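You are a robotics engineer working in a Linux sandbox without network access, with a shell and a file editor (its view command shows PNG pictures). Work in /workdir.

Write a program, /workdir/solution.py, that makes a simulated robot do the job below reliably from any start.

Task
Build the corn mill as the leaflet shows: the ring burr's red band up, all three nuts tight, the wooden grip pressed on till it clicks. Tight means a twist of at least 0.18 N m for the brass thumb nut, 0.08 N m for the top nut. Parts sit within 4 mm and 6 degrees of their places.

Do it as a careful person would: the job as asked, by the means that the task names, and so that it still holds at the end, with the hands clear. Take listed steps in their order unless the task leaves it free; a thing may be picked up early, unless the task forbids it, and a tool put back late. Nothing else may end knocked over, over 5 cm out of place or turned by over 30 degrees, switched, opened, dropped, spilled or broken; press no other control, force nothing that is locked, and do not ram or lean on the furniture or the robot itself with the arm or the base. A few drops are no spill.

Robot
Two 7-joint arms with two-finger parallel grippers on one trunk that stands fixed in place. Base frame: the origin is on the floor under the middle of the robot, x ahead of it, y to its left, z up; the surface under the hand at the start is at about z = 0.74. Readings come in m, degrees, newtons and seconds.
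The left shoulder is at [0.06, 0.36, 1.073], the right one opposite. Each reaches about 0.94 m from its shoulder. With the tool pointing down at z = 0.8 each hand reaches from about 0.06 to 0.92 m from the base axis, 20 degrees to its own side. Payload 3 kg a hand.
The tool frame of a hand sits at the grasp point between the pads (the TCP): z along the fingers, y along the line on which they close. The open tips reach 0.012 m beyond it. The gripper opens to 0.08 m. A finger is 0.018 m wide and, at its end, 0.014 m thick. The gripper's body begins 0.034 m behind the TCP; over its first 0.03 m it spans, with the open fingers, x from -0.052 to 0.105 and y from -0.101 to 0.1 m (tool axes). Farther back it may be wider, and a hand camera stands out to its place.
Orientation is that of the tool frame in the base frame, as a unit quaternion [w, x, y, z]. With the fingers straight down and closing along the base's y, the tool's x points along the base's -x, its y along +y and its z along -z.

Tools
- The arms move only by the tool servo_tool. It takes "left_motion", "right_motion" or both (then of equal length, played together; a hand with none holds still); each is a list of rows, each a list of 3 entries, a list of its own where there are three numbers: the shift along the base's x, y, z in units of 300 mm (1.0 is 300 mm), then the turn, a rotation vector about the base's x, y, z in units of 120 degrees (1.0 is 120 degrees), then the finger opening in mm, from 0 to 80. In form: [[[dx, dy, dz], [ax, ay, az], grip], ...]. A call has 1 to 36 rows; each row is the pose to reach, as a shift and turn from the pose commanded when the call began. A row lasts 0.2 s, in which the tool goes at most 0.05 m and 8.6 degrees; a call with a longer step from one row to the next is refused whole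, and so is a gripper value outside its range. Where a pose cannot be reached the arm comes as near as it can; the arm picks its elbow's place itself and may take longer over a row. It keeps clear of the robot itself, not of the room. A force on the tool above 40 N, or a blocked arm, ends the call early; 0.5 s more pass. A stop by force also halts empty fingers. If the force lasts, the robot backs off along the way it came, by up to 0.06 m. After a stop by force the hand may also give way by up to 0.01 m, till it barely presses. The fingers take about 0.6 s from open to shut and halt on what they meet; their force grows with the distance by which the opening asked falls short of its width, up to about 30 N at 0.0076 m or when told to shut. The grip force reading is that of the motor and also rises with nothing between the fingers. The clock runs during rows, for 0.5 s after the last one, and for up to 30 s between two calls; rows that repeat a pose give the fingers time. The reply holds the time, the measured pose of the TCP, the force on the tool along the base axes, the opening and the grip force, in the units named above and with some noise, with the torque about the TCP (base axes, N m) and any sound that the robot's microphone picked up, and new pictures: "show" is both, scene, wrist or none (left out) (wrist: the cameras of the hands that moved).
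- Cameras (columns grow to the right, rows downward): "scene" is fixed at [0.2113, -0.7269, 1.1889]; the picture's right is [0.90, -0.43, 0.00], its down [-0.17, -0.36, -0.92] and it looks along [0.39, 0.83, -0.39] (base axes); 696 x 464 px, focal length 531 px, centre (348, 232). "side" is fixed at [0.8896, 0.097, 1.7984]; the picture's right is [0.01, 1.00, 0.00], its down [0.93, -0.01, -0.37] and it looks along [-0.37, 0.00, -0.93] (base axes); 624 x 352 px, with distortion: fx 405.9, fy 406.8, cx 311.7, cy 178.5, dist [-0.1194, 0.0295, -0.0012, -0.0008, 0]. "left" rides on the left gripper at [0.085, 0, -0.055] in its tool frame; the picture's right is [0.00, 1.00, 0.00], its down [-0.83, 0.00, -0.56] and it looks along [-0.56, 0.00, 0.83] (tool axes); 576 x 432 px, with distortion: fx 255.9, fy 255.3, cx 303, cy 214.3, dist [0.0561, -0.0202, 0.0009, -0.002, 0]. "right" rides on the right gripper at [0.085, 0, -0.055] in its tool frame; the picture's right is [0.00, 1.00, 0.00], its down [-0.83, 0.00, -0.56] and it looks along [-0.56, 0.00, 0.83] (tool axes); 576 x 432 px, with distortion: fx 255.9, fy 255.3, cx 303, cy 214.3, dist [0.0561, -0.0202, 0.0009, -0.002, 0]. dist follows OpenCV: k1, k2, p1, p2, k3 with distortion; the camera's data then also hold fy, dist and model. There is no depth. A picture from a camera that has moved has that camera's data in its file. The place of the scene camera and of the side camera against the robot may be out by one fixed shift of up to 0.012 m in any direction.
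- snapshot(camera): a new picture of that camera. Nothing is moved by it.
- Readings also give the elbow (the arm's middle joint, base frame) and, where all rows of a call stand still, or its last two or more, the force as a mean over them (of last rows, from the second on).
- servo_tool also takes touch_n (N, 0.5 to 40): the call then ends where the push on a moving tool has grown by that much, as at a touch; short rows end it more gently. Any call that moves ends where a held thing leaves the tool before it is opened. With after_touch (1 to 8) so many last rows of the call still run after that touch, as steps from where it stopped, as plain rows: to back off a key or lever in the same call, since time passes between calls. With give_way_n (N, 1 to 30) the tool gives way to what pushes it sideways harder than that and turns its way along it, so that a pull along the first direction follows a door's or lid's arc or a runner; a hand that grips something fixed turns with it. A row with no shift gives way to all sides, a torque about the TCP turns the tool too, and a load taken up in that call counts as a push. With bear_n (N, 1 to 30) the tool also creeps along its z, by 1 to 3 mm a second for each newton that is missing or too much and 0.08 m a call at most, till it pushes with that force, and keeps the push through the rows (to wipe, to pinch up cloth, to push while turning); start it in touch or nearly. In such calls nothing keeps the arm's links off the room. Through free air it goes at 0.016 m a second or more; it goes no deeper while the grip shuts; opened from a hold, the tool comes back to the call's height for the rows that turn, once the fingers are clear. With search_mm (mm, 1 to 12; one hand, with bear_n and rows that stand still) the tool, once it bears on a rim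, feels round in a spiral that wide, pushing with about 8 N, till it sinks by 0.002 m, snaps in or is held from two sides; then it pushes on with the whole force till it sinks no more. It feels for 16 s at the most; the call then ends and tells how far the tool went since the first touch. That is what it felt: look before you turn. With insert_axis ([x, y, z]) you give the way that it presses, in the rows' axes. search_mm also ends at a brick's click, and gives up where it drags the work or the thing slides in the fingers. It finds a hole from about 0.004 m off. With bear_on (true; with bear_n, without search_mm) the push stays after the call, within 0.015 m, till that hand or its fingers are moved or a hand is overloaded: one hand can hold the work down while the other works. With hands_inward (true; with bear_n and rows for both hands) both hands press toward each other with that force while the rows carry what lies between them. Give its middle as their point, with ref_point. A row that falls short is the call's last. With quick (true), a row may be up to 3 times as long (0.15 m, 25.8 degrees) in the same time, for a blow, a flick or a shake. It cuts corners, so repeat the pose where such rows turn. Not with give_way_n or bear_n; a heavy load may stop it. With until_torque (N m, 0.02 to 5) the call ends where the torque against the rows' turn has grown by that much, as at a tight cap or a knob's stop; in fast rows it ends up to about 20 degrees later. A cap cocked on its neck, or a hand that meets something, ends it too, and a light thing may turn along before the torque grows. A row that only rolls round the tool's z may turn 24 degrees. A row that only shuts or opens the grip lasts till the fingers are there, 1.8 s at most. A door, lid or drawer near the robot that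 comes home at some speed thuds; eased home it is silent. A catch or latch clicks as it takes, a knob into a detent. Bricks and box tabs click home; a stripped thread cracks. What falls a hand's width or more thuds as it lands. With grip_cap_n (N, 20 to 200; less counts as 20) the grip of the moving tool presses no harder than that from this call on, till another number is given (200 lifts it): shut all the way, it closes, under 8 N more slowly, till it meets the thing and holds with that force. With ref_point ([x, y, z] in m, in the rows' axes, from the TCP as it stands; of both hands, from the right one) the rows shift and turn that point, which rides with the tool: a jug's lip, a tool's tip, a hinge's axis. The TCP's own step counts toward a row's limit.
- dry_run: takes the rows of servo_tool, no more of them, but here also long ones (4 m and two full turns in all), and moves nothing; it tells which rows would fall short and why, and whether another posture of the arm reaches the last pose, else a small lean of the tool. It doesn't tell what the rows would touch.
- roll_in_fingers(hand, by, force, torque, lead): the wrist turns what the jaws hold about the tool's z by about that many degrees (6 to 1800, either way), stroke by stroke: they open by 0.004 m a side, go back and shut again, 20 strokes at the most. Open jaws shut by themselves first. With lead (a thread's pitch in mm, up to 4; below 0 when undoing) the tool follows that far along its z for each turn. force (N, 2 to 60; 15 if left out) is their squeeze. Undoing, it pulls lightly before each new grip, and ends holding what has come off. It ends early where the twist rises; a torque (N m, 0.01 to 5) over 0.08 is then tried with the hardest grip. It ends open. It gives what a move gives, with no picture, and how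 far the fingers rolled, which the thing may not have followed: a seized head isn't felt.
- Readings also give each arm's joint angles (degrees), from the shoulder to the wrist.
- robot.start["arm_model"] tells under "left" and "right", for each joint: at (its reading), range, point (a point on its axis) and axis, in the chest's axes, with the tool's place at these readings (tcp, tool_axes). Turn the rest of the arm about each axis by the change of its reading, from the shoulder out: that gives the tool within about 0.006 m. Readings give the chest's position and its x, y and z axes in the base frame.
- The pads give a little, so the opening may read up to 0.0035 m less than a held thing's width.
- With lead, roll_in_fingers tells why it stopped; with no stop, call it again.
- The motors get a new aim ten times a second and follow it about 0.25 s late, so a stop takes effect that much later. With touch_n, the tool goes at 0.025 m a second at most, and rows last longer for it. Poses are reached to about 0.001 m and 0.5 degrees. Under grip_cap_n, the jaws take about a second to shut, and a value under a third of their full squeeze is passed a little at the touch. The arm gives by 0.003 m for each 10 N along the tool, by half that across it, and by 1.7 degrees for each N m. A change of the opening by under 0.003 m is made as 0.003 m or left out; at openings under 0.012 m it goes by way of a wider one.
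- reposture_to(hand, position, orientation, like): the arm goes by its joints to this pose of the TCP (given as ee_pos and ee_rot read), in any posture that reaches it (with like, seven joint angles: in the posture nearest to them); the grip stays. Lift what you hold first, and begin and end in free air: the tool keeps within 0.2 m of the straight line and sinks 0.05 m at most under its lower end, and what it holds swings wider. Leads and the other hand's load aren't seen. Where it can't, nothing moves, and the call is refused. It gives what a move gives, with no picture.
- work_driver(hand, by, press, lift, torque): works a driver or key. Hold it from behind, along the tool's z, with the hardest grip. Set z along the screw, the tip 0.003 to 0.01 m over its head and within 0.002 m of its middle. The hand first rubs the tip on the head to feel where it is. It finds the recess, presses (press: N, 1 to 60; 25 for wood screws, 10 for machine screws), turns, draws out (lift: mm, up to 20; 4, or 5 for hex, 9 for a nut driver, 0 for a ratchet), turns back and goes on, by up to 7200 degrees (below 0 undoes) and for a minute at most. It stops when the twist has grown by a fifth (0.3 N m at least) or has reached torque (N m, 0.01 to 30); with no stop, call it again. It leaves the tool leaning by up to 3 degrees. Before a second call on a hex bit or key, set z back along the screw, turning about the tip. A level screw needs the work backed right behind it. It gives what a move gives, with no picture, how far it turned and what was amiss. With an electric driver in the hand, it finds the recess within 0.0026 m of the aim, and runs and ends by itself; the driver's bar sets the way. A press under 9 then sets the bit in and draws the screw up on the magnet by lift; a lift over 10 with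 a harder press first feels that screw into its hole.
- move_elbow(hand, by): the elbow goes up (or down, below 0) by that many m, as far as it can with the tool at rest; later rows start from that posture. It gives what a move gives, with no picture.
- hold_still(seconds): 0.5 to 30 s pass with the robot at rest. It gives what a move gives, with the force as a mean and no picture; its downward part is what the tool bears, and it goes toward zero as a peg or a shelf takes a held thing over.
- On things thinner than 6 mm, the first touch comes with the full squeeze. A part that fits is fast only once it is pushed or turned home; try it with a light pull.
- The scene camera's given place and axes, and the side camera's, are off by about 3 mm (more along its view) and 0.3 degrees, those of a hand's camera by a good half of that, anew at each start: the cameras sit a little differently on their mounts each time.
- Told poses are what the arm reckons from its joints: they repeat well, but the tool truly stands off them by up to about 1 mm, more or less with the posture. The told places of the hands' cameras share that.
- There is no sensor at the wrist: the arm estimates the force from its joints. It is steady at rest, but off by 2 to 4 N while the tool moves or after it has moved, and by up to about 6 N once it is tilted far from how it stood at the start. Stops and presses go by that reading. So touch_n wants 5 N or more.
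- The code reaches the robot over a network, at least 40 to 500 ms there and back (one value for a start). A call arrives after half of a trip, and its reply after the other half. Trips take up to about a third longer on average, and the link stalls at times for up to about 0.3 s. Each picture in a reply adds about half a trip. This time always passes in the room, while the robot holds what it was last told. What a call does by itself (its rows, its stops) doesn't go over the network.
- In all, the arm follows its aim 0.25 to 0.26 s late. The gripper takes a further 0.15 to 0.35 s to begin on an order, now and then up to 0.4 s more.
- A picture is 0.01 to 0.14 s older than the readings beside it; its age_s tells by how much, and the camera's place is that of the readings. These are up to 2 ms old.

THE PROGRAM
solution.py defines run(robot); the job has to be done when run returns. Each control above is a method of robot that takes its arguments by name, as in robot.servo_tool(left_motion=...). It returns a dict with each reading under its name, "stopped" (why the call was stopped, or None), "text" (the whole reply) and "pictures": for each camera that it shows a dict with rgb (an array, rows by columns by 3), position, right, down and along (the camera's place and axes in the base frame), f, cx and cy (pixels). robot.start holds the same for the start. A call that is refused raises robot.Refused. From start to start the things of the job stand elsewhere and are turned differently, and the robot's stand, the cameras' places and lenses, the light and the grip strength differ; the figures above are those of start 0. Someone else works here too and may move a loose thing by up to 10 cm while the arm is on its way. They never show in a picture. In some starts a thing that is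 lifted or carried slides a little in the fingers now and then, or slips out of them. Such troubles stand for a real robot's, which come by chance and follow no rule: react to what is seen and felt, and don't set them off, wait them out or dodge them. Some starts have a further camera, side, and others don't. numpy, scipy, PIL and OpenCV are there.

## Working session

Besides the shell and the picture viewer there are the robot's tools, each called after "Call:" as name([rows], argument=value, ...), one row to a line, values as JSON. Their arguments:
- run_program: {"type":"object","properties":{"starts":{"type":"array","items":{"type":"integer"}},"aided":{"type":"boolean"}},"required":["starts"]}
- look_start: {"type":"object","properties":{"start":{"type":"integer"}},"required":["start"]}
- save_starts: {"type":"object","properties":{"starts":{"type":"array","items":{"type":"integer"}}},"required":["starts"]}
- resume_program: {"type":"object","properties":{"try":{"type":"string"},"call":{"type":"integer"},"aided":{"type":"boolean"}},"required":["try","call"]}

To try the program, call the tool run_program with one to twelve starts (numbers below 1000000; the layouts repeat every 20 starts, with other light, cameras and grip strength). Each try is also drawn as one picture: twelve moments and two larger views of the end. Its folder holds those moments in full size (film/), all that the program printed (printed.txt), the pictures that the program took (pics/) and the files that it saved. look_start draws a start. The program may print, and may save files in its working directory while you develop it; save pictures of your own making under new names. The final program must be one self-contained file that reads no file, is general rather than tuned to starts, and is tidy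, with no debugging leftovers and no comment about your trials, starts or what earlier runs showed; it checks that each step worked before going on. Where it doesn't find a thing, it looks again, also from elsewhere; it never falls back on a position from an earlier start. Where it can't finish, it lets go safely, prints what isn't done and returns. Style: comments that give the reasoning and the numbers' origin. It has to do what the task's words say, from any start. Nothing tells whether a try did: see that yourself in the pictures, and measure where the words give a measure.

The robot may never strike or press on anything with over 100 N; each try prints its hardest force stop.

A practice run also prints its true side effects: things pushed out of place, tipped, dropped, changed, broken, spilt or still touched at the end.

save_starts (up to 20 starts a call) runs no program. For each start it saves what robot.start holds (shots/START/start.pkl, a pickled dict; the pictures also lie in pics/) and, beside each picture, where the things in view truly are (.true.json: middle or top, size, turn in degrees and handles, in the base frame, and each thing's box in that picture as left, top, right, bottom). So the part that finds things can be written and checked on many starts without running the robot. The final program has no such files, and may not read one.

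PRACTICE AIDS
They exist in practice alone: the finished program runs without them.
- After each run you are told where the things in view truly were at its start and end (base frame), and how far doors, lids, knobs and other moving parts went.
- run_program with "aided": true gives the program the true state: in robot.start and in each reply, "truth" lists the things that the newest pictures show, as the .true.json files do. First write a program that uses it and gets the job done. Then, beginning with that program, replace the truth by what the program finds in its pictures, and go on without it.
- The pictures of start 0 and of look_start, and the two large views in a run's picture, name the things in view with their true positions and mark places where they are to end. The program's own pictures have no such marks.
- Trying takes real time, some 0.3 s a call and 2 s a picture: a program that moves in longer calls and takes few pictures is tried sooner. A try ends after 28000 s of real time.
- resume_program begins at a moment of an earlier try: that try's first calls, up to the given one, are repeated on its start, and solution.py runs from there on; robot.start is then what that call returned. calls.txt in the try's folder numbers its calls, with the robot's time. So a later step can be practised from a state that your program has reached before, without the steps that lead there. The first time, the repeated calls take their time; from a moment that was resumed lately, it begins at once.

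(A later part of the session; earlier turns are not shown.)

```bash
cd /workdir && cp -r src dev/src_028 && cat src/a_geometry.py src/c_arms.py
```

```text
"""Build the corn mill of the leaflet with a two-armed robot."""
import math
import re
from collections import Counter
from contextlib import suppress
from dataclasses import dataclass
from functools import cached_property, lru_cache, partial
from itertools import chain, pairwise, product

import cv2
import numpy as np
from scipy import ndimage
from scipy.sparse.csgraph import dijkstra
from scipy.spatial.distance import cdist
from scipy.spatial.transform import Rotation

MM = 0.001
TABLE = 0.74  # height of the work top
UP = np.array([0.0, 0.0, 1.0])


# ---------------------------------------------------------------- poses (4 x 4 matrices, metres)

def turn(axis, degrees):
    """A pure rotation about one of the axes "x", "y", "z"."""
    pose = np.eye(4)
    pose[:3, :3] = Rotation.from_euler(axis, degrees, degrees=True).as_matrix()
    return pose


def shift(x=0.0, y=0.0, z=0.0):
    """A pure translation, given in mm like all sizes of the parts."""
    pose = np.eye(4)
    pose[:3, 3] = np.array([x, y, z]) * MM
    return pose


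def moved(pose, offset):
    """The pose, shifted along the base's axes."""
    result = pose.copy()
    result[:3, 3] += offset
    return result


def raised(pose, mm):
    return moved(pose, UP * mm * MM)


def spun(pose, degrees, centre):
    """The pose, turned about the vertical through a point."""
    return moved(turn("z", degrees) @ moved(pose, -centre), centre)


def on_table(x, y, yaw=0.0):
    return moved(turn("z", yaw), [x, y, TABLE])


def inverse(pose):
    result = np.eye(4)
    result[:3, :3] = pose[:3, :3].T
    result[:3, 3] = -pose[:3, :3].T @ pose[:3, 3]
    return result


def apply(pose, points):
    return points @ pose[:3, :3].T + pose[:3, 3]


def yaw_of(pose):
    return math.degrees(math.atan2(pose[1, 0], pose[0, 0]))


def lean_of(pose):
    """Degrees between the pose's z and the vertical."""
    return math.degrees(math.acos(np.clip(pose[2, 2], -1, 1)))


def wrap(degrees, period=360.0):
    return (degrees + period / 2) % period - period / 2


def rotation_between(start, end):
    """Rotation vector (degrees, base axes) that turns one pose's axes into the other's."""
    return Rotation.from_matrix(end[:3, :3] @ start[:3, :3].T).as_rotvec(degrees=True)


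def gap(a, b):
    return float(np.linalg.norm(a[:3, 3] - b[:3, 3]))


def unit(vectors):
    return vectors / np.maximum(np.linalg.norm(vectors, axis=-1, keepdims=True), 1e-12)


def across(direction):
    """Two unit vectors at right angles to a direction and to each other."""
    return np.linalg.svd(direction[None])[2][1:]


def hand_down(yaw=0.0, tilt=0.0):
    """Fingers down; at yaw 0 the camera is on the robot's side. A positive tilt lifts the camera over the fingers."""
    return turn("z", yaw) @ turn("y", tilt + 180)


def between(start, end, share):
    """The pose that lies that share of the straight way from one pose to another."""
    pose = moved(start, share * (end[:3, 3] - start[:3, 3]))
    pose[:3, :3] = Rotation.from_rotvec(share * rotation_between(start, end), degrees=True).as_matrix() @ start[:3, :3]
    return pose


# ---------------------------------------------------------------- the arms

TOUCH = 6  # N; the force reading is off by up to 4 N while the arm moves


class Trouble(Exception):
    """A step didn't work; the message says how."""


class Slip(Trouble):
    """The held part has left the fingers."""


class NoWay(Trouble):
    """There is no free way for a move, or the robot refuses it. Nothing has moved."""


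class Kinematics:
    """One arm's geometry, from the axes that the robot tells. Joint angles are in radians; all works on batches."""

    def __init__(self, model, chest):
        self.at = np.radians(model["at"])
        self.low, self.high = np.radians(model["range"]).T
        self.points = np.array(model["point"]) + chest
        self.axes = unit(np.array(model["axis"], float))
        self.mirror = np.sign(self.axes[0, 2])  # the left arm is the right one's mirror image
        self.column = np.linspace(self.points[0], self.points[0] - 0.3 * UP, 7)  # what the shoulder stands on
        self.cross = np.array([np.cross(np.eye(3), axis) for axis in self.axes])
        self.tool = moved(np.eye(4), np.array(model["tcp"]) + chest)
        self.tool[:3, :3] = Rotation.from_matrix(np.array(model["tool_axes"]).T).as_matrix()

    def chain(self, joints):
        """The tool's pose, and each joint's point and axis."""
        angle = (np.atleast_2d(joints) - self.at)[..., None, None]
        steps = np.tile(np.eye(4), angle.shape[:2] + (1, 1))
        steps[..., :3, :3] += np.sin(angle) * self.cross + (1 - np.cos(angle)) * (self.cross @ self.cross)
        steps[..., :3, 3] = self.points - (steps[..., :3, :3] @ self.points[..., None])[..., 0]
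        for joint in range(1, 7):
            steps[:, joint] = steps[:, joint - 1] @ steps[:, joint]
        points = (steps[..., :3, :3] @ self.points[..., None])[..., 0] + steps[..., :3, 3]
        return steps[:, 6] @ self.tool, points, (steps[..., :3, :3] @ self.axes[..., None])[..., 0]

    def jacobian(self, joints):
        """The tool's pose and how it follows the joints; a radian of turn weighs like 0.3 m."""
        tool, points, axes = self.chain(joints)
        return tool, np.concatenate([np.cross(axes, tool[:, None, :3, 3] - points), 0.3 * axes], 2).transpose(0, 2, 1)

    def solve(self, poses, seeds, rounds=25, relax=0.0):
        """Damped least squares. With relax, the spare freedom takes the joints off their limits."""
        joints = np.array(seeds, float)
        middle, half = (self.high + self.low) / 2, (self.high - self.low) / 2
        for count in range(rounds):
            tool, jacobian = self.jacobian(joints)
            twist = Rotation.from_matrix(poses[:, :3, :3] @ tool[:, :3, :3].transpose(0, 2, 1)).as_rotvec()
            error = np.c_[poses[:, :3, 3] - tool[:, :3, 3], 0.3 * twist]
            wish = -((joints - middle) / half) ** 7 * relax * (count < rounds - 6)
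            rest = error[..., None] - jacobian @ wish[..., None]
            back = jacobian.transpose(0, 2, 1)
            change = wish + (back @ np.linalg.solve(jacobian @ back + 1e-4 * np.eye(6), rest))[..., 0]
            change /= np.maximum(1, np.abs(change).max(1) / 0.35)[:, None]
            joints = np.clip(joints + change, self.low, self.high)
        return joints, np.linalg.norm(error, axis=1) < 1 * MM

    def strain(self, joints):
        """How awkward postures are: near a joint's limit, a singularity or the arm's own links. About 0 is easy."""
        joints = np.atleast_2d(joints)
        room = np.degrees(np.minimum(joints - self.low, self.high - joints))
        tool, jacobian = self.jacobian(joints)
        weakest = np.linalg.svd(jacobian, compute_uv=False)[:, -1]
        return ((np.maximum(0, 1 - room / 22) ** 2).sum(1) * 6 + np.maximum(0, 1 - weakest / 0.09) ** 2 * 8
                + 0.35 * joints[:, 2] ** 2 + 0.2 * joints[:, 4] ** 2)

    def postures(self, poses):
        """Six postures for each pose, in six blocks, and their strains (infinite where the pose wasn't reached)."""
        away = poses[:, :3, 3] - self.points[0]
        bearing = np.arctan2(away[:, 1], away[:, 0]) * self.mirror
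        # The search starts with the elbow up or swung to either side, and the last joint wound either way.
        seeds = np.radians([[swing, 15, -swing, 130, 0, 45, roll] for swing in (0, -55, 55) for roll in (-140, 40)])
        seeds = (seeds[:, None] + bearing[:, None] * np.eye(7)[0]).reshape(-1, 7)
        joints, reached = self.solve(np.tile(poses, (6, 1, 1)), np.clip(seeds, self.low, self.high), 45, 0.5)
        return joints, np.where(reached, self.strain(joints), np.inf)

    def easiest(self, pose):
        joints, strain = self.postures(pose[None])
        return joints[strain.argmin()]

    def links(self, joints):
        """Centres of the balls that wrap the arm from its shoulder to its last joint.

        Shoulder and elbow are over 0.2 m wide, and the forearm passes the wrist on the inner side, 0.13 m out.
        """
        tool, points, axes = self.chain(joints)
        shoulder, upper, elbow, wrist, flange = (points[:, joint] for joint in (1, 2, 3, 4, 6))
        ahead, inward = self.mirror * axes[:, 4], self.mirror * axes[:, 5]
        corners = np.stack([shoulder - 0.07 * axes[:, 1], shoulder + 0.07 * axes[:, 1], shoulder, upper,
                            elbow - 0.055 * axes[:, 3], elbow + 0.055 * axes[:, 3], wrist - 0.31 * ahead, wrist,
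                            wrist - 0.2 * ahead + 0.03 * inward, wrist + 0.075 * inward, wrist,
                            flange - 0.14 * tool[:, :3, 2]], 1)
        return np.concatenate(np.linspace(corners[:, :-1], corners[:, 1:], 7), 1)

    def balls(self, joints):
        """Centres of balls that wrap the whole arm in one posture, with its column and its hand."""
        hand = apply(self.chain(joints)[0][0], hand_shape(80).outline[::50])
        return np.vstack([self.column, self.links(joints)[0], hand])


class Arm:
    """One arm with its hand. All moves are worked out from the measured pose."""

    def __init__(self, robot, side, readings):
        self.robot, self.side, self.readings = robot, side, readings
        self.kinematics = Kinematics(robot.start["arm_model"][side], np.array(robot.start["chest position"]))
        self.grip = 80.0  # the opening asked for, mm
        self.held = None  # the part in the fingers
        self.release = 80.0  # the opening that lets go of it
        self.clicked = False  # the microphone picked up a snap
        self.berth = 0.0  # the extra room that its links are given, once they have touched something
        # Where it waits: out on its own side, where the other arm never needs to go.
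        sign = -self.kinematics.mirror
        self.parking = self.kinematics.easiest(moved(hand_down(45 * sign), [0.30, 0.70 * sign, 1.15]))

    def reading(self, name):
        return np.array(self.readings[f"{self.side}_{name}"], float)

    @property
    def pose(self):
        pose = moved(np.eye(4), self.reading("ee_pos"))
        pose[:3, :3] = Rotation.from_quat(np.roll(self.reading("ee_rot"), -1)).as_matrix()
        return pose

    @property
    def joints(self):
        return np.radians(self.reading("joint angles"))

    @property
    def opening(self):
        return float(self.reading("gripper_width")) / MM

    @property
    def force(self):
        """The force on the tool, in N. Its zero drifts by a few N from posture to posture."""
        return self.reading("contact_force")

    @property
    def push(self):
        return self.force[2]

    def call(self, control, **arguments):
        try:
            reply = getattr(self.robot, control)(**arguments)
        except self.robot.Refused as refusal:
            raise NoWay(f"the {self.side} arm can't move so") from refusal
        self.readings.update(reply)
        self.clicked |= bool(re.search("heard.*(snap|click)", reply["text"]))
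        if self.held and (self.opening < 1.5 or "left the tool" in (reply["stopped"] or "")):
            part, self.held = self.held, None
            part.lose()
            raise Slip(f"the {part.name} slipped out of the fingers")
        if "leant on" in reply["text"]:
            self.berth += 10 * MM
            raise Trouble(f"the {self.side} arm touched something")
        return reply

    def servo(self, rows, **options):
        """Rows of (shift in m, rotation vector in degrees). Tells whether a stop that the options ask for came."""
        motion = [[list(offset / 0.3), list(twist / 120), float(self.grip)] for offset, twist in rows]
        stopped = self.call("servo_tool", **{f"{self.side}_motion": motion}, **options)["stopped"]
        if stopped and not options:
            raise Trouble(f"the {self.side} arm was stopped: {stopped}")
        return bool(stopped)

    def move(self, target, step=20.0, **options):
        """Goes straight to a pose, by `step` mm a row (0.2 s)."""
        offset, twist = target[:3, 3] - self.pose[:3, 3], rotation_between(self.pose, target)
        count = max(1, math.ceil(max(np.linalg.norm(offset) / MM / step, np.linalg.norm(twist) / min(8, step))))
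        for done in range(0, count, 36):
            shares = np.arange(1, min(36, count - done) + 1) / count
            if self.servo([(offset * share, twist * share) for share in shares], **options):
                return True
        return False

    def put(self, pose, step=20.0, **options):
        """Moves so that the held part gets to a pose."""
        return self.move(pose @ inverse(self.held.offset), step, **options)

    def advance(self, target, step=4.0):
        """Moves till it meets something, and tells the mm that are left. A first stop may be the reading's drift."""
        if self.move(target, step, touch_n=TOUCH) and gap(self.pose, target) > 3 * MM:
            self.move(moved(self.pose, 1.5 * MM * unit(self.pose[:3, 3] - target[:3, 3])))
            self.move(target, step, touch_n=TOUCH)
        return gap(self.pose, target) / MM

    def sink(self, goal):
        """Lowers the held part straight to a pose, and tells whether it got there."""
        self.advance(goal @ inverse(self.held.offset), 3)
        return self.held.pose[2, 3] - goal[2, 3] < 3.5 * MM

    def lower(self, goal):
        """Like `sink`, but where the part lands on a rim, the hand feels round for the hole.

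        A loose pin is dragged along by that, so at last the part is lifted and set down 2 mm to each side.
        """
        part, free = self.held, self.push
        if self.sink(goal):
            return True
        for _ in range(2):
            self.stay(3, bear_n=9, search_mm=4, insert_axis=[0, 0, -1])
            self.unload(free)
            if self.sink(moved(part.pose, UP * min(0, goal[2, 3] - part.pose[2, 3]))):
                return True
        for bearing in range(0, 360, 60):
            aside = moved(goal, 2 * MM * turn("z", bearing)[:3, 0])
            self.move(raised(self.pose, 2))
            self.put(moved(aside, UP * (part.pose[2, 3] - aside[2, 3])), touch_n=2 * TOUCH)
            if self.sink(aside):
                return True
        return False

    def roll(self, degrees, step=24.0, sink=0.0, **options):
        """Turns the downward tool clockwise as seen from above, going down by `sink` mm meanwhile."""
        if count := math.ceil(abs(degrees) / step):
            shares, axis = np.arange(1, count + 1) / count, self.pose[:3, 2]
            self.servo([(axis * sink * MM * share, axis * degrees * share) for share in shares], **options)

    def nudge(self, offset, **options):
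        """Shifts the arm's aim by a few mm, however far the tool follows."""
        if np.any(offset):
            self.servo([(offset * MM * share, np.zeros(3)) for share in (0.5, 1)], **options)

    def stay(self, rows=1, **options):
        return self.servo([(np.zeros(3), np.zeros(3))] * rows, **options)

        self.grip = min(80.0, opening)
        self.stay(2)

    def let_go(self, base=None):
        """Opens the fingers; the part stays on the table, or on another thing."""
        self.held.ride_on(base)
        self.held = None
        self.set_grip(self.release)

    def press(self, force, free):
        """Shifts the arm's aim till the downward tool pushes with a force. `free` is the reading in free air."""
        for _ in range(6):
            missing = force + self.force - free
            if np.linalg.norm(missing) < 2.5:
                break
            self.nudge(np.clip(missing * [0.25, 0.25, 0.42], -7, 7))  # mm for each N: the give of arm and pads

    def unload(self, free):
        """Rises till the push is back at what it read in free air. The arm gives by 0.3 mm for each N."""
        for _ in range(8):
            if self.push < free + 3.5:
                break
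            self.nudge(UP * min(0.3 * (self.push - free), 5))

    def reposture(self, joints):
        pose = self.kinematics.chain(joints)[0][0]
        orientation = np.roll(Rotation.from_matrix(pose[:3, :3]).as_quat(), 1)
        stopped = self.call("reposture_to", hand=self.side, position=list(pose[:3, 3]), orientation=list(orientation),
                            like=list(np.degrees(joints)))["stopped"]
        if stopped:
            raise Trouble(f"the {self.side} arm was stopped on its way: {stopped}")
```

```bash
cd /workdir && cat src/d_planner.py
```

```text
# ---------------------------------------------------------------- what stands where, and ways among it

@dataclass(eq=False)
class Thing:
    name: str
    shape: Shape
    tint: tuple = None  # see Picture.tints
    symmetry: int = 0  # after how many degrees about its axis it is as before; 0 if it is round
    holds: tuple = ()  # how the hand can take it
    slides: tuple = ()  # how the hand can slide it over the table, where it can't take it
    waists: tuple = ()  # where the hand can take it once it has fallen over: (width, y, z) in mm
    base: object = None  # the thing or the arm that it rides on; None on the table
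    offset: np.ndarray = None  # its pose in the axes of that

    def __post_init__(self):
        self.lost = self.offset is None  # it has to be looked for
        self.fell = False  # it may lie any way
        self.stand = self.base  # what it is put back on; None for the table

    @property
    def pose(self):
        if self.base is None:
            return self.offset
        return None if self.base.pose is None else self.base.pose @ self.offset

    @pose.setter
    def pose(self, pose):
        self.offset = pose if self.base is None else inverse(self.base.pose) @ pose

    @property
    def root(self):
        """The lowest thing of the stack that it is in."""
        return self.base.root if isinstance(self.base, Thing) else self

    @property
    def turns(self):
        """The turns about its axis that make no difference to it."""
        return [turn("z", yaw) for yaw in range(0, 360, self.symmetry or 15)]

    @property
    def oriented(self):
        """Does a turn about the vertical make a difference to it?"""
        return bool(self.symmetry or self.fell)

    def ride_on(self, base):
        pose, self.base = self.pose, base
        self.pose, self.lost, self.fell = pose, False, False

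    def lose(self):
        """It has to be sought on the table, under where it was. The flat parts land as they were held."""
        self.offset, self.base = on_table(*self.pose[:2, 3], yaw_of(self.pose)), None
        self.lost, self.fell = True, bool(self.waists)


@dataclass
class Option:
    """A way that an arm can go."""
    cost: float
    arm: Arm
    number: int  # which of the ways that were offered
    way: list  # the tool's poses
    joints: np.ndarray  # the posture at its start
    sweep: list  # (shape, pose) of the hand and its load along it
    blockers: list  # what has to be moved first


FAR = 40 * MM  # clearances beyond this are all the same
LINK_RADIUS = 60 * MM
SELF_GAP = 29 * MM  # the robot refuses postures in which it comes nearer to itself


def apart(shape, pose, other, other_pose):
    """Distance between two shapes, up to FAR."""
    relative = inverse(other_pose) @ pose
    middle = apply(relative, shape.middle)
    if np.linalg.norm(middle - np.clip(middle, other.low, other.high)) > shape.radius + FAR:
        return FAR
    return min(other.nearest(apply(relative, shape.outline), FAR),
               shape.nearest(apply(inverse(relative), other.outline), FAR))


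class Planner:
    """Clearances in the room, and travel by ways that keep them."""

    def __init__(self, arms, things, mill):
        self.arms, self.things, self.mill = arms, things, mill

    def other(self, arm):
        return next(each for each in self.arms if each is not arm)

    def standing(self, ignore=()):
        ignore = [*ignore, *(arm.held for arm in self.arms)]
        return [t for t in self.things if t.pose is not None and t not in ignore and t.root not in ignore]

    def room(self, shape, pose, ignore=()):
        """Distance of a shape from the nearest thing."""
        return min([FAR] + [apart(shape, pose, t.shape, t.pose) for t in self.standing(ignore)])

    def link_room(self, arm, joints, parked=False):
        """For each posture: how far the links are from the table and the things, and the arm from the other one."""
        far, other = LINK_RADIUS + 2 * FAR, self.other(arm)
        tools, balls = arm.kinematics.chain(joints)[0], arm.kinematics.links(joints)
        things = [t.shape.nearest(apply(inverse(t.pose), balls), far) for t in self.standing()]
        outer = np.min([*things, balls[..., 2].min(1) - TABLE], 0) - arm.berth
        its = other.kinematics.balls(other.parking if parked else other.joints)
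        in_hand = (np.vstack([its, arm.kinematics.column]) - tools[:, None, :3, 3]) @ tools[:, :3, :3]
        inner = np.minimum(hand_shape(80).nearest(in_hand, far),
                           cdist(balls.reshape(-1, 3), its).reshape(len(balls), -1).min(1) - LINK_RADIUS)
        # The robot itself guards the gap between its arms, so a third of the room does there.
        return np.minimum(outer - LINK_RADIUS, 3 * (inner - LINK_RADIUS - SELF_GAP))

    def travel_room(self, arm, joints):
        """The least clearance of the whole arm with its load."""
        tool = arm.kinematics.chain(joints)[0][0]
        shapes = [(hand_shape(round(arm.opening)), tool)]
        shapes += [(arm.held.shape, tool @ arm.held.offset)] if arm.held else []
        return min(*self.link_room(arm, joints), *(min(self.room(shape, at), shape.height(at)) for shape, at in shapes))

    def passable(self, arm, start, end, end_rooms):
        """Can the joints turn evenly from one posture to another?

        25 mm of room are asked, except near ends that have less themselves.
        """
        path = np.linspace(start, end, 3 + int(np.abs(end - start).max() / math.radians(0.5)))
        tools = arm.kinematics.chain(path)[0]
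        hand = np.array([apply(tool, corners_of(hand_shape(0))) for tool in tools])
        steps = np.linalg.norm(np.diff(np.concatenate([hand, arm.kinematics.links(path)], 1), axis=0), axis=2).max(1)
        next_look = 0.0
        for joints, tool, covered in zip(path[1:-1], tools[1:], np.cumsum(steps)):
            if covered >= next_look:  # nothing can be met before some point of the arm has moved by the room it had
                room = self.travel_room(arm, joints)
                if room < min(25 * MM, *(0.7 * end_rooms + 0.08 * np.array([gap(tool, at) for at in tools[[0, -1]]]))):
                    return False
                next_look = covered + room
        return True

    def hops(self, arm, start, end):
        """The robot turns its joints evenly only if the tool stays near the straight line, so long ways are halved."""
        places = arm.kinematics.chain(np.linspace(start, end, 9))[0][:, :3, 3]
        bulge = np.linalg.norm(places - np.linspace(places[0], places[-1], 9), axis=1).max()
        sink = min(places[0, 2], places[-1, 2]) - places[:, 2].min()
        if bulge < 0.12 and sink < 0.03 and np.abs(end - start).max() < math.radians(200):
            return [end]
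        return self.hops(arm, start, (start + end) / 2) + self.hops(arm, (start + end) / 2, end)

    @staticmethod
    def ladder(arm, joints):
        """Postures with the tool higher and higher over its place, or as near to that as the arm gets."""
        kinematics = arm.kinematics
        pose, rungs = kinematics.chain(joints)[0][0], [joints]
        for rise in np.arange(0.05, max(0.06, TABLE + 0.45 - pose[2, 3]), 0.06):
            joints = kinematics.solve(moved(pose, UP * rise)[None], joints[None], 10)[0][0]
            rungs.append(np.clip(joints, kinematics.low + 0.08, kinematics.high - 0.08))
        return rungs

    def route(self, arm, goal):
        """The shortest free way to a posture, by the ladders over both ends and their middle, or with the arm drawn in.

        Only the links on what is so far the shortest way get checked.
        """
        start = arm.joints
        ladders = [self.ladder(arm, joints) for joints in (start, goal, (start + goal) / 2)]
        drawn_in = [np.r_[ladder[0][0], np.radians([-10, 0, 120, 0, 70]), ladder[0][6]] for ladder in ladders]
        nodes = np.array([start, goal] + [rung for ladder in ladders for rung in ladder[1:]] + drawn_in)
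        rooms = np.array([self.travel_room(arm, joints) for joints in nodes])
        usable = (rooms > np.clip(0.7 * rooms[:2].min(), 0, 25 * MM)) | (np.arange(len(nodes)) < 2)
        nodes, rooms = nodes[usable], rooms[usable]
        lengths = np.abs(nodes[:, None] - nodes).max(2) + 0.7  # each hop also takes time to start and stop
        checked = set()
        while True:
            total, previous = dijkstra(lengths, indices=1, return_predecessors=True)
            if np.isinf(total[0]):
                return None
            path = [0]
            while path[-1] != 1:
                path.append(previous[path[-1]])
            for a, b in zip(path, path[1:]):
                if (a, b) not in checked and not self.passable(arm, nodes[a], nodes[b], rooms[[a, b]]):
                    lengths[a, b] = lengths[b, a] = np.inf
                    break
                checked.add((a, b))
            else:
                return [hop for a, b in zip(path, path[1:]) for hop in self.hops(arm, nodes[a], nodes[b])]

    def hop(self, arm, joints, splits=2):
        """The robot refuses a few hops that look fine from here; those are tried in halves."""
        try:
            arm.reposture(joints)
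        except NoWay:
            if not splits:
                raise
            self.hop(arm, (arm.joints + joints) / 2, splits - 1)
            self.hop(arm, joints, splits - 1)

    def travel(self, arm, goal):
        route = self.route(arm, goal)
        if route is None:
            raise NoWay(f"no free way for the {arm.side} arm")
        for joints in route:
            self.hop(arm, joints)

    def park(self, arm):
        if np.abs(arm.joints - arm.parking).max() > 0.1:
            self.travel(arm, arm.parking)

    def start(self, option):
        """Takes an arm to the start of its way, and the other one out of it."""
        self.park(self.other(option.arm))
        self.travel(option.arm, option.joints)

    def postures_along(self, arm, ways):
        """For each way of tool poses: the best posture to start it in, and what the worst moment of it then costs."""
        kinematics = arm.kinematics
        starts, costs = [], []
        # Near the shoulder a posture may serve one end of a way only, so it is sought from both ends.
        for order in (slice(None), slice(None, None, -1)):
            joints, cost = kinematics.postures(ways[:, order][:, 0])
            poses, postures = np.tile(ways, (6, 1, 1, 1)).transpose(1, 0, 2, 3), [joints]
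            for targets in poses[order][1:]:
                joints, reached = kinematics.solve(targets, postures[-1], 12)
                smooth = reached & (np.abs(joints - postures[-1]).max(1) < math.radians(40))
                cost = np.where(smooth, np.maximum(cost, kinematics.strain(joints)), np.inf)
                postures.append(joints)
            postures, alive = postures[order], cost < np.inf
            if alive.any():
                above = [kinematics.solve(shift(z=z) @ poses[0], postures[0], 6)[0] for z in (55, 130)]
                room = np.min([self.link_room(arm, each[alive], parked=True) for each in above + postures], 0)
                cost[alive] += np.where(room > 4 * MM, 8 * np.maximum(0, 1 - room / (30 * MM)) ** 2, np.inf)
            starts.append(postures[0])
            costs.append(cost)
        starts, costs = np.reshape(starts, (-1, len(ways), 7)), np.reshape(costs, (-1, len(ways)))
        return starts[costs.argmin(0), np.arange(len(ways))], costs.min(0)

    def rate(self, way, opening, load=None, ignore=(), movable=()):
        """A way's cost, sweep and blockers. Room costs nothing from 12 mm on; under 1.5 mm the way is blocked."""
        hand = hand_shape(round(opening))
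        if hand.height(way[-1]) < 1 * MM:
            return np.inf, [], []
        poses = [between(start, end, share) for start, end in pairwise(way[::-1])
                 for share in np.linspace(0, 1, 2 + int(gap(start, end) / (25 * MM)))]
        hands = [(hand, pose) for pose in poses]
        sweep = hands + ([(load[0], pose @ load[1]) for pose in poses] if load else [])
        fitting = load and (way[-1] @ load[1])[2, 3] > TABLE + 3 * MM  # then the load is meant to touch the mill
        least, blockers = FAR, []
        for thing in sorted(self.standing(ignore), key=lambda thing: thing.root in movable):
            room, pose = FAR, thing.pose
            for placed in hands if fitting and thing.root is self.mill else sweep:
                room = min(room, apart(*placed, thing.shape, pose))
                if room < 1.5 * MM:
                    break
            if thing.root in movable and room < 4 * MM:  # it may have been seen from afar only
                blockers.append(thing.root)
            elif room < 1.5 * MM:
                return np.inf, [], []
            else:
                least = min(least, room)
        return 8 * max(0.0, 1 - least / (12 * MM)) ** 2 + 15 * len(blockers), sweep, blockers

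    def options(self, arms, ways, opening, load=None, ignore=(), movable=()):
        """The ways (lists of tool poses) that an arm can go, the cheapest first. A load is (shape, pose in hand)."""
        rated = [self.rate(way, opening, load, ignore, movable) for way in ways]
        free, found = [number for number, (cost, *_) in enumerate(rated) if cost < np.inf], []
        for arm in arms if free else ():
            for number, joints, strain in zip(free, *self.postures_along(arm, np.array(ways)[free])):
                cost, sweep, blockers = rated[number]
                if strain < np.inf:
                    cost += strain + 0.1 * np.abs(joints - arm.joints).max()
                    found.append(Option(cost, arm, number, ways[number], joints, sweep, blockers))
        return sorted(found, key=lambda option: option.cost)
```

```bash
cd /workdir && cat src/g_porter.py
```

```text
# ---------------------------------------------------------------- finding, taking and putting down loose parts

@dataclass(eq=False)
class Hold:
    """A way to take a part."""
    width: float  # what the opening then reads, mm
    tool: np.ndarray  # the tool's pose in the part's axes
    cost: float = 0.0
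    spare: float = 0.0  # how much wider than usual the fingers open, mm

    @property
    def opening(self):
        """For the way down to the part. Fingers that only press on it are shut all along."""
        return self.width and self.width + 14 + self.spare

    @property
    def release(self):
        return self.width + 8 + self.spare


@dataclass
class Plan:
    cost: float
    hold: Hold
    pick: Option
    place: Option = None


HOVER, NEAR = 60, 28  # mm over the hold: from where the hand looks at a part before it takes it
ABOVE_MILL = TABLE + 215 * MM  # the spindle's top is at 193 mm
FINGERS_ABOVE_MILL = ABOVE_MILL + 15 * MM  # for the TCP
IN_STAND = shift(z=6)  # the spindle's pose in its block


def cheapest(plans):
    return min(plans, key=lambda plan: plan.cost, default=None)


def passes(part, pose, tool, opening):
    """Can the open hand go straight down to a part, or up from it?"""
    return all(apart(hand_shape(round(opening)), raised(tool, height), part.shape, pose) > 1 * MM
               for height in (0, 8, 16, 25, 40))


def landings(part, offset):
    """The poses over the base's origin in which a part that is held so can be let go, the most upright first.

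    The hand tilts by 75 degrees at most. Where it would touch the table, the part falls the last mm.
    """
    upright = 0 if abs(offset[1, 2]) > 0.7 else math.degrees(math.atan2(offset[0, 2], -offset[2, 2]))
    for tilt in np.linspace(np.clip(upright, -75, 75), 0, 1 + math.ceil(abs(upright) / 5)):
        pose = part.shape.laid(hand_down(0, tilt) @ offset, np.zeros(2))
        fall = max(0.0, 2 * MM - hand_shape(80).height(pose @ inverse(offset)))
        if fall < 9 * MM:
            yield moved(pose, UP * fall)


def turning_holds(part):
    """Holds on a part that has fallen over, those first that leave it most upright.

    The fingers close along the level line across its axis, so that it rises as the hand tilts the other way. Where
    there is no room for that, they take a short part by its ends, just to bring it into the open.
    """
    pose, shape, holds = part.pose, part.shape, []
    bearing, steep = math.degrees(math.atan2(pose[1, 2], pose[0, 2])), abs(pose[2, 2])
    grasps = [(width, apply(pose, UP * z * MM) + y * MM * turn("z", bearing + side)[:3, 1], side)
              for width, y, z in part.waists for side in range(0, 360, 30 if steep > 0.99 else 180)]
    if steep < 0.35 and shape.high[2] < 40 * MM:
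        near_top = apply(pose, shape.middle) + UP * (shape.high[0] - 8 * MM)
        grasps += [(shape.high[2] / MM, near_top, side) for side in (90, 270)]
    for (width, place, side), tilt in product(grasps, range(-60, 61, 10)):
        tool = moved(hand_down(bearing + side, tilt), place)
        rise = max(0.0, 2 - hand_shape(80).height(tool) / MM)  # up to 13 mm, the pads still reach the part's axis
        hold = Hold(width, inverse(pose) @ raised(tool, rise), spare=part.holds[0].spare)
        landing = next(landings(part, inverse(hold.tool)), None)
        if rise < 13 and landing is not None and passes(part, pose, pose @ hold.tool, hold.opening) and passes(
                part, landing, landing @ hold.tool, hold.release):
            tilted = 2 + 2 * (landing @ hold.tool)[2, 2]  # 0 for a hand that ends upright, 2 for a level one
            hold.cost = lean_of(landing) / 5 + (rise + part.shape.height(landing) / MM) / 3 + tilted
            holds.append(hold)
    return sorted(holds, key=lambda hold: hold.cost)


class Porter:
    def __init__(self, robot, things, mill):
        readings = dict(robot.start)
        self.robot, self.things, self.mill = robot, things, mill
        self.arms = [Arm(robot, side, readings) for side in ("left", "right")]
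        self.eyes = Eyes(robot, self.arms, things)
        self.planner = Planner(self.arms, things, mill)
        self.tries = Counter()  # how often an arm or a hold has been tried in this step
        self.last_side = np.zeros(3)  # the tool's y in the last view
        self.slid = Counter()  # how often a hand has slid each thing over the table

    # -------- looking

    def survey(self, leaflet, wall):
        """Each hand looks at its half of the table twice, from well above the leaflet's top (0.27 m)."""
        views = {arm: [] for arm in self.arms}
        for x, y, z, tilt in ((0.45, 0.28, 1.18, 40), (0.56, 0.22, 1.20, 15)):  # the camera's place
            for arm, sign in zip(self.arms, (1, -1)):
                arm.set_grip(80)
                tool = moved(hand_down(0, tilt), [x, y * sign, z]) @ shift(*-self.eyes.mounts[arm][:3, 3] / MM)
                self.planner.hop(arm, arm.kinematics.easiest(tool))
            for arm in self.arms:
                views[arm].append((self.eyes.shoot(arm), arm.pose))
        for arm in self.arms:
            self.eyes.calibrate(arm, [self.robot.start["pictures"][arm.side]] + [shot for shot, _ in views[arm]])
        pictures = [self.eyes.develop(arm, *view) for arm in self.arms for view in views[arm]]
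        bare, viewed = map_table(pictures)
        self.eyes.table = find_table(bare, viewed)
        wall.pose = on_table(self.eyes.table[1, 0], 0)
        leaflet.pose = self.eyes.measure(leaflet, find_leaflet(bare, self.eyes.table), pictures, 9, (-1.5, 0, 1.5)).pose
        wall.lost = leaflet.lost = False
        self.eyes.search(self.missing(), pictures)

    def missing(self):
        return [thing for thing in self.things if thing.lost and thing.tint]

    def view(self, point, distance, tilts=(30, 10)):
        """A picture of a point, from a side that a hand gets to well and hasn't just looked from; else None."""
        ahead = apply(self.eyes.mounts[self.arms[0]], np.array([0, 0, distance]))
        hands = [hand_down(yaw, tilt) for yaw in range(0, 360, 45) for tilt in tilts]
        tools = [moved(hand, point - apply(hand, ahead)) for hand in hands]
        sides = np.array([hand[:3, 1] for hand in hands])
        stale = [1.5 * (1 + side @ self.last_side) for side in sides]
        options = self.planner.options(self.arms, [[raised(tool, HOVER), tool] for tool in tools], 80)
        for option in sorted(options, key=lambda option: option.cost + stale[option.number])[:4]:
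            with suppress(NoWay):
                self.planner.start(option)
                option.arm.set_grip(80)
                option.arm.advance(option.way[-1], 10)
                self.last_side = sides[option.number]
                return self.eyes.look(option.arm)
        return None

    def seek_in_stand(self, part):
        """The spindle may have slid back into its block."""
        last = part.pose
        self.find(part.stand)
        part.ride_on(part.stand)
        part.offset = IN_STAND
        picture = self.view(apply(part.pose, part.shape.middle), 0.25, (10, -10))
        if not (picture and self.locate(part, picture)):
            part.pose = last
            part.lose()

    def seek_fallen(self, part, picture):
        """Looks closely, from two sides, at what might be a fallen part in a picture."""
        for spot in self.eyes.spots(part, [picture])[:4]:
            close = [self.view(spot, 0.18 + part.shape.radius, (10, -10)) for _ in range(2 * part.lost)]
            if any(close):
                self.eyes.examine(part, spot, [*filter(None, close), picture])

    def find(self, thing):
        """Looks for a lost thing where it was last, and then all over the table."""
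        if thing.lost and thing.stand:
            self.seek_in_stand(thing)
        low, high = self.eyes.table
        places = [np.array([x, y, TABLE]) for x in (low[0] + 0.18, high[0] - 0.25)
                  for y in np.linspace(low[1] + 0.15, high[1] - 0.15, 4)]
        if thing.pose is not None:
            last = np.r_[thing.pose[:2, 3], TABLE]
            places = [last] + sorted(places, key=lambda place: np.linalg.norm(place - last))
        for place in places:
            picture = self.view(place, 0.36) if thing.lost else None
            if picture:
                self.eyes.search(self.missing(), [picture])
                if thing.lost and thing.fell:
                    self.seek_fallen(thing, picture)
        if thing.lost:
            thing.fell = bool(thing.waists)  # the next search reckons with that, too
            raise Trouble(f"the {thing.name} is nowhere to be seen")

    def locate(self, part, picture):
        """Measures a part and what it stands on, and tells whether they are there."""
        if part.root is self.mill:
            self.eyes.measure_mill(self.mill, picture)
        else:
            self.eyes.confirm(part.root, picture)
        if part.root.lost:
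            return False
        return part.root is not part.stand or self.eyes.measure_pin(part, picture)

    # -------- choosing an arm, a hold and a way

    def movable(self, *but):
        """The things on the table that a hand can move out of the way."""
        roots = [thing.root for thing in self.planner.standing() if thing.holds]
        return [root for root in roots if not root.lost and root not in [self.mill, *(thing.root for thing in but)]]

    def picks(self, part, hold, arms, onward=lambda tool: [], waiting=(), load=None):
        """Plans to get down to a part. `onward` gives the poses that the hand has to go on to from there."""
        tools = [part.pose @ twist @ hold.tool for twist in part.turns[:1 if part.fell else None]]
        ways = [[raised(tool, HOVER), raised(tool, NEAR), tool, *onward(tool)] for tool in tools]
        options = self.planner.options(arms, ways, hold.opening, load, [part], self.movable(part, *waiting))
        return [Plan(option.cost + hold.cost + self.tries[option.arm, hold] ** 2 + self.tries[option.arm],
                     hold, option) for option in options]

    def plan_carry(self, part, way, twists):
        """The best arm and hold to pick a part up and to take it along a way, twisted about its axis as suits."""
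        plans = []
        for hold in sorted(part.holds, key=lambda hold: hold.cost):
            if plans and cheapest(plans).cost < hold.cost + 1.5:
                break
            ways = [[pose @ twist @ hold.tool for pose in way] for twist in twists]
            places = self.planner.options(self.arms, ways, hold.release, (part.shape, inverse(hold.tool)), [part],
                                          self.movable(part))
            for plan in self.picks(part, hold, {place.arm for place in places}) if places else ():
                place = next(place for place in places if place.arm is plan.pick.arm)
                plans.append(Plan(plan.cost + place.cost, hold, plan.pick, place))
        return cheapest(plans)

    def plan_slide(self, part, spots, waiting=()):
        """The best way to slide a part straight to one of some spots, which are given best first."""
        holds = [hold for hold in part.slides if self.picks(part, hold, self.arms, waiting=waiting)]
        middle, plans = apply(part.pose, part.shape.middle), []
        for spot in spots if holds else ():
            offset = np.r_[spot - middle[:2], 0]
            path = [moved(part.pose, share * offset) for share in np.linspace(0, 1, 12)]
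            if min(self.planner.room(part.shape, pose, [part, *self.movable()]) for pose in path) > 3 * MM:
                plans += [plan for hold in holds for plan in self.picks(
                    part, hold, self.arms, lambda tool: [moved(tool, offset)], waiting, (part.shape, inverse(hold.tool)))]
            if plans and (cheapest(plans).cost < 10 or len(plans) > 40):
                break
        return cheapest(plans)

    def free_spots(self, part, keep_clear, toll=0.15):
        """Places on the table for a part's middle, the best first: roomy, near, and well within both arms' reach.

        `toll` is how much room a longer way has to gain.
        """
        low, high = self.eyes.table
        points = CELLS[::4, ::4].reshape(-1, 3) + UP * 20 * MM
        placed = [(thing.shape, thing.pose) for thing in self.planner.standing([part])] + list(keep_clear)
        room = np.min([shape.distance(apply(inverse(pose), points)) for shape, pose in placed]
                      + [*(points[:, :2] - low).T, *(high - points[:, :2]).T], 0) - part.shape.radius
        cost = (toll * np.linalg.norm(points - part.pose[:3, 3], axis=1) - np.minimum(room, 0.09)
                + 0.3 * np.maximum(0, np.linalg.norm((points[:, :2] - [0.55, 0]) * [2, 1], axis=1) - 0.3))
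        spots = []
        for point in points[np.argsort(cost)][room[np.argsort(cost)] > 10 * MM, :2]:
            if all(np.linalg.norm(point - spot) > 50 * MM for spot in spots):
                spots.append(point)
        return spots

    # -------- handling

    def surround(self, part, plan):
        """Takes the open fingers down to a part, and looks twice on the way: someone may have moved things."""
        arm, hold = plan.pick.arm, plan.hold
        self.tries.update([arm, (arm, hold)])
        part.pose = planned = part.pose @ part.turns[plan.pick.number]
        arm.set_grip(hold.opening)
        self.planner.start(plan.pick)
        for height in (NEAR, 4):
            picture = self.eyes.look(arm)
            self.locate(part, picture)
            self.eyes.review(picture, part.root)
            if part.root.lost or gap(part.pose, planned) > 10 * MM:
                self.tries.subtract([arm, (arm, hold)])
                raise Trouble(f"the {part.name} isn't where it was")
            tool = part.pose @ hold.tool
            if self.planner.rate([arm.pose, tool], hold.opening - 1, ignore=[part])[0] == np.inf:
                raise Trouble(f"there is no room beside the {part.name}")
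            if arm.advance(raised(tool, height), 5) > 4:
                raise Trouble(f"the hand met something on its way to the {part.name}")
        arm.move(tool, 2)

    def pinch(self, part, plan):
        """Shuts the fingers on a part; their opening tells whether they got it."""
        arm = plan.pick.arm
        self.surround(part, plan)
        arm.set_grip(0)
        if not -5 < arm.opening - plan.hold.width < 3:  # the pads give by up to 3.5 mm
            arm.set_grip(plan.hold.opening)
            if part.root is not self.mill:
                part.lose()
            raise Trouble(f"the fingers didn't get the {part.name}")
        return arm

    def take(self, part, plan):
        """Lifts a part. A look before that tells how it sits in the fingers, as its height is still known."""
        arm = self.pinch(part, plan)
        if part.base is None:
            found = self.eyes.measure(part, part.pose, [self.eyes.look(arm)], 4)
            part.pose = found.pose if found.support > FOUND else part.pose
        lift = max(HOVER, (ABOVE_MILL - part.pose[2, 3]) / MM if part.root is self.mill else 0)
        part.ride_on(arm)
        arm.held, arm.release = part, plan.hold.release
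        arm.move(raised(arm.pose, lift), 15)
        return arm

    def slide(self, part, plan):
        arm = self.pinch(part, plan)
        offset = plan.pick.way[-1][:3, 3] - plan.pick.way[-2][:3, 3]
        arm.move(moved(arm.pose, offset), 8)
        part.pose = moved(part.pose, offset)
        self.slid[part] += 1
        arm.set_grip(plan.hold.opening)
        arm.move(raised(arm.pose, HOVER))
        self.eyes.confirm(part, self.eyes.look(arm))

    def plan_landing(self, arm, keep_clear):
        """Where the held part goes: back into its stand, or on a free spot. Gives that stand, the pose and the way."""
        part, spots = arm.held, self.free_spots(arm.held, keep_clear)[:12]
        choices = ((None, [moved(turn("z", yaw) @ landing, [*spot, 0]) for yaw in range(0, 360, 30)])
                   for landing in landings(part, part.offset) for spot in spots)
        if part.stand:
            choices = chain([(part.stand, [part.stand.pose @ IN_STAND @ twist for twist in part.turns])], choices)
        for stand, poses in choices:
            ways = [[raised(pose, height) @ inverse(part.offset) for height in (HOVER, 2)] for pose in poses]
            if options := self.planner.options([arm], ways, arm.release, None if stand else (part.shape, part.offset)):
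                return stand, poses[options[0].number], options[0]
        raise Trouble(f"there is no place to put the {part.name} down")

    def put_down(self, arm, keep_clear=()):
        part = arm.held
        stand, pose, option = self.plan_landing(arm, keep_clear)
        self.planner.start(option)
        picture = self.eyes.look(arm)
        with suppress(Trouble):  # then it is lowered as it was taken
            self.eyes.measure_load(part, picture)
        self.eyes.review(picture, stand)
        if stand:
            planned = stand.pose
            self.eyes.confirm(stand, picture)
            pose = stand.pose @ inverse(planned) @ pose
            if stand.lost or gap(stand.pose, planned) > 10 * MM or not arm.lower(raised(pose, -1)):
                raise Trouble(f"the {part.name} doesn't go back into its stand")
        elif self.planner.room(part.shape, pose) < 1.5 * MM:
            raise Trouble(f"the spot for the {part.name} is taken")
        stands = stand or arm.sink(raised(pose, -1)) and lean_of(pose) < 4 and part.shape.height(pose) < 3 * MM
        arm.let_go(stand)
        arm.move(raised(arm.pose, HOVER))
        if stands:
            part.pose = pose if stand else part.shape.laid(turn("z", yaw_of(pose)), apply(pose, part.shape.middle))
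            self.locate(part, self.eyes.look(arm))
        else:
            part.lose()
            self.find(part)

    def plan_lift(self, part, waiting):
        plans = []
        for hold in turning_holds(part) if part.fell else sorted(part.holds, key=lambda hold: hold.cost):
            if plans and cheapest(plans).cost < hold.cost + 0.5:
                break
            plans += self.picks(part, hold, self.arms, waiting=waiting)
        return cheapest(plans)

    def set_aside(self, part, keep_clear=(), waiting=()):
        """Moves a part to a roomy spot, and stands it up. `waiting` are the parts for whose sake that is done."""
        lift = self.plan_lift(part, waiting)
        toll = 0.9 / 3 ** self.slid[part]  # a short slide first; if that didn't help, a longer one
        plan = lift or self.plan_slide(part, self.free_spots(part, keep_clear, toll), waiting)
        if plan is None:
            raise Trouble(f"no hand gets at the {part.name}")
        self.clear(plan.pick.blockers, [*keep_clear, *plan.pick.sweep], [*waiting, part])
        if lift:
            self.put_down(self.take(part, plan), keep_clear)
        else:
            self.slide(part, plan)

    def clear(self, blockers, keep_clear, waiting):
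        for blocker in dict.fromkeys(blockers):
            self.set_aside(blocker, keep_clear, waiting)

    def fetch(self, part, way, twists):
        """Brings a part to the start of a way, after clearing that. Gives the arm and the part's twist on the way."""
        for _ in range(6):
            self.find(part.root)
            plan = None if part.fell else self.plan_carry(part, way, twists)
            if plan is None:  # it can't be held as needed, as it stands or lies
                self.set_aside(part)
            elif blockers := plan.pick.blockers + plan.place.blockers:
                self.clear(blockers[:1], plan.pick.sweep + plan.place.sweep, [])
            else:
                arm = self.take(part, plan)
                self.planner.travel(arm, plan.place.joints)
                return arm, twists[plan.place.number]
        raise Trouble(f"no hand can fit the {part.name}")

    def recover(self):
        """After trouble the hands rise clear, and what they hold goes back on the table."""
        for arm in self.arms:
            if not arm.held and arm.grip == 0 and arm.opening > 1.5:
                arm.set_grip(arm.opening + 14)
            low = (ABOVE_MILL - arm.held.pose[2, 3] if arm.held else FINGERS_ABOVE_MILL - arm.pose[2, 3]) / MM
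            if low > 0:
                arm.move(raised(arm.pose, low), touch_n=15)
            if arm.held:
                self.put_down(arm)
```

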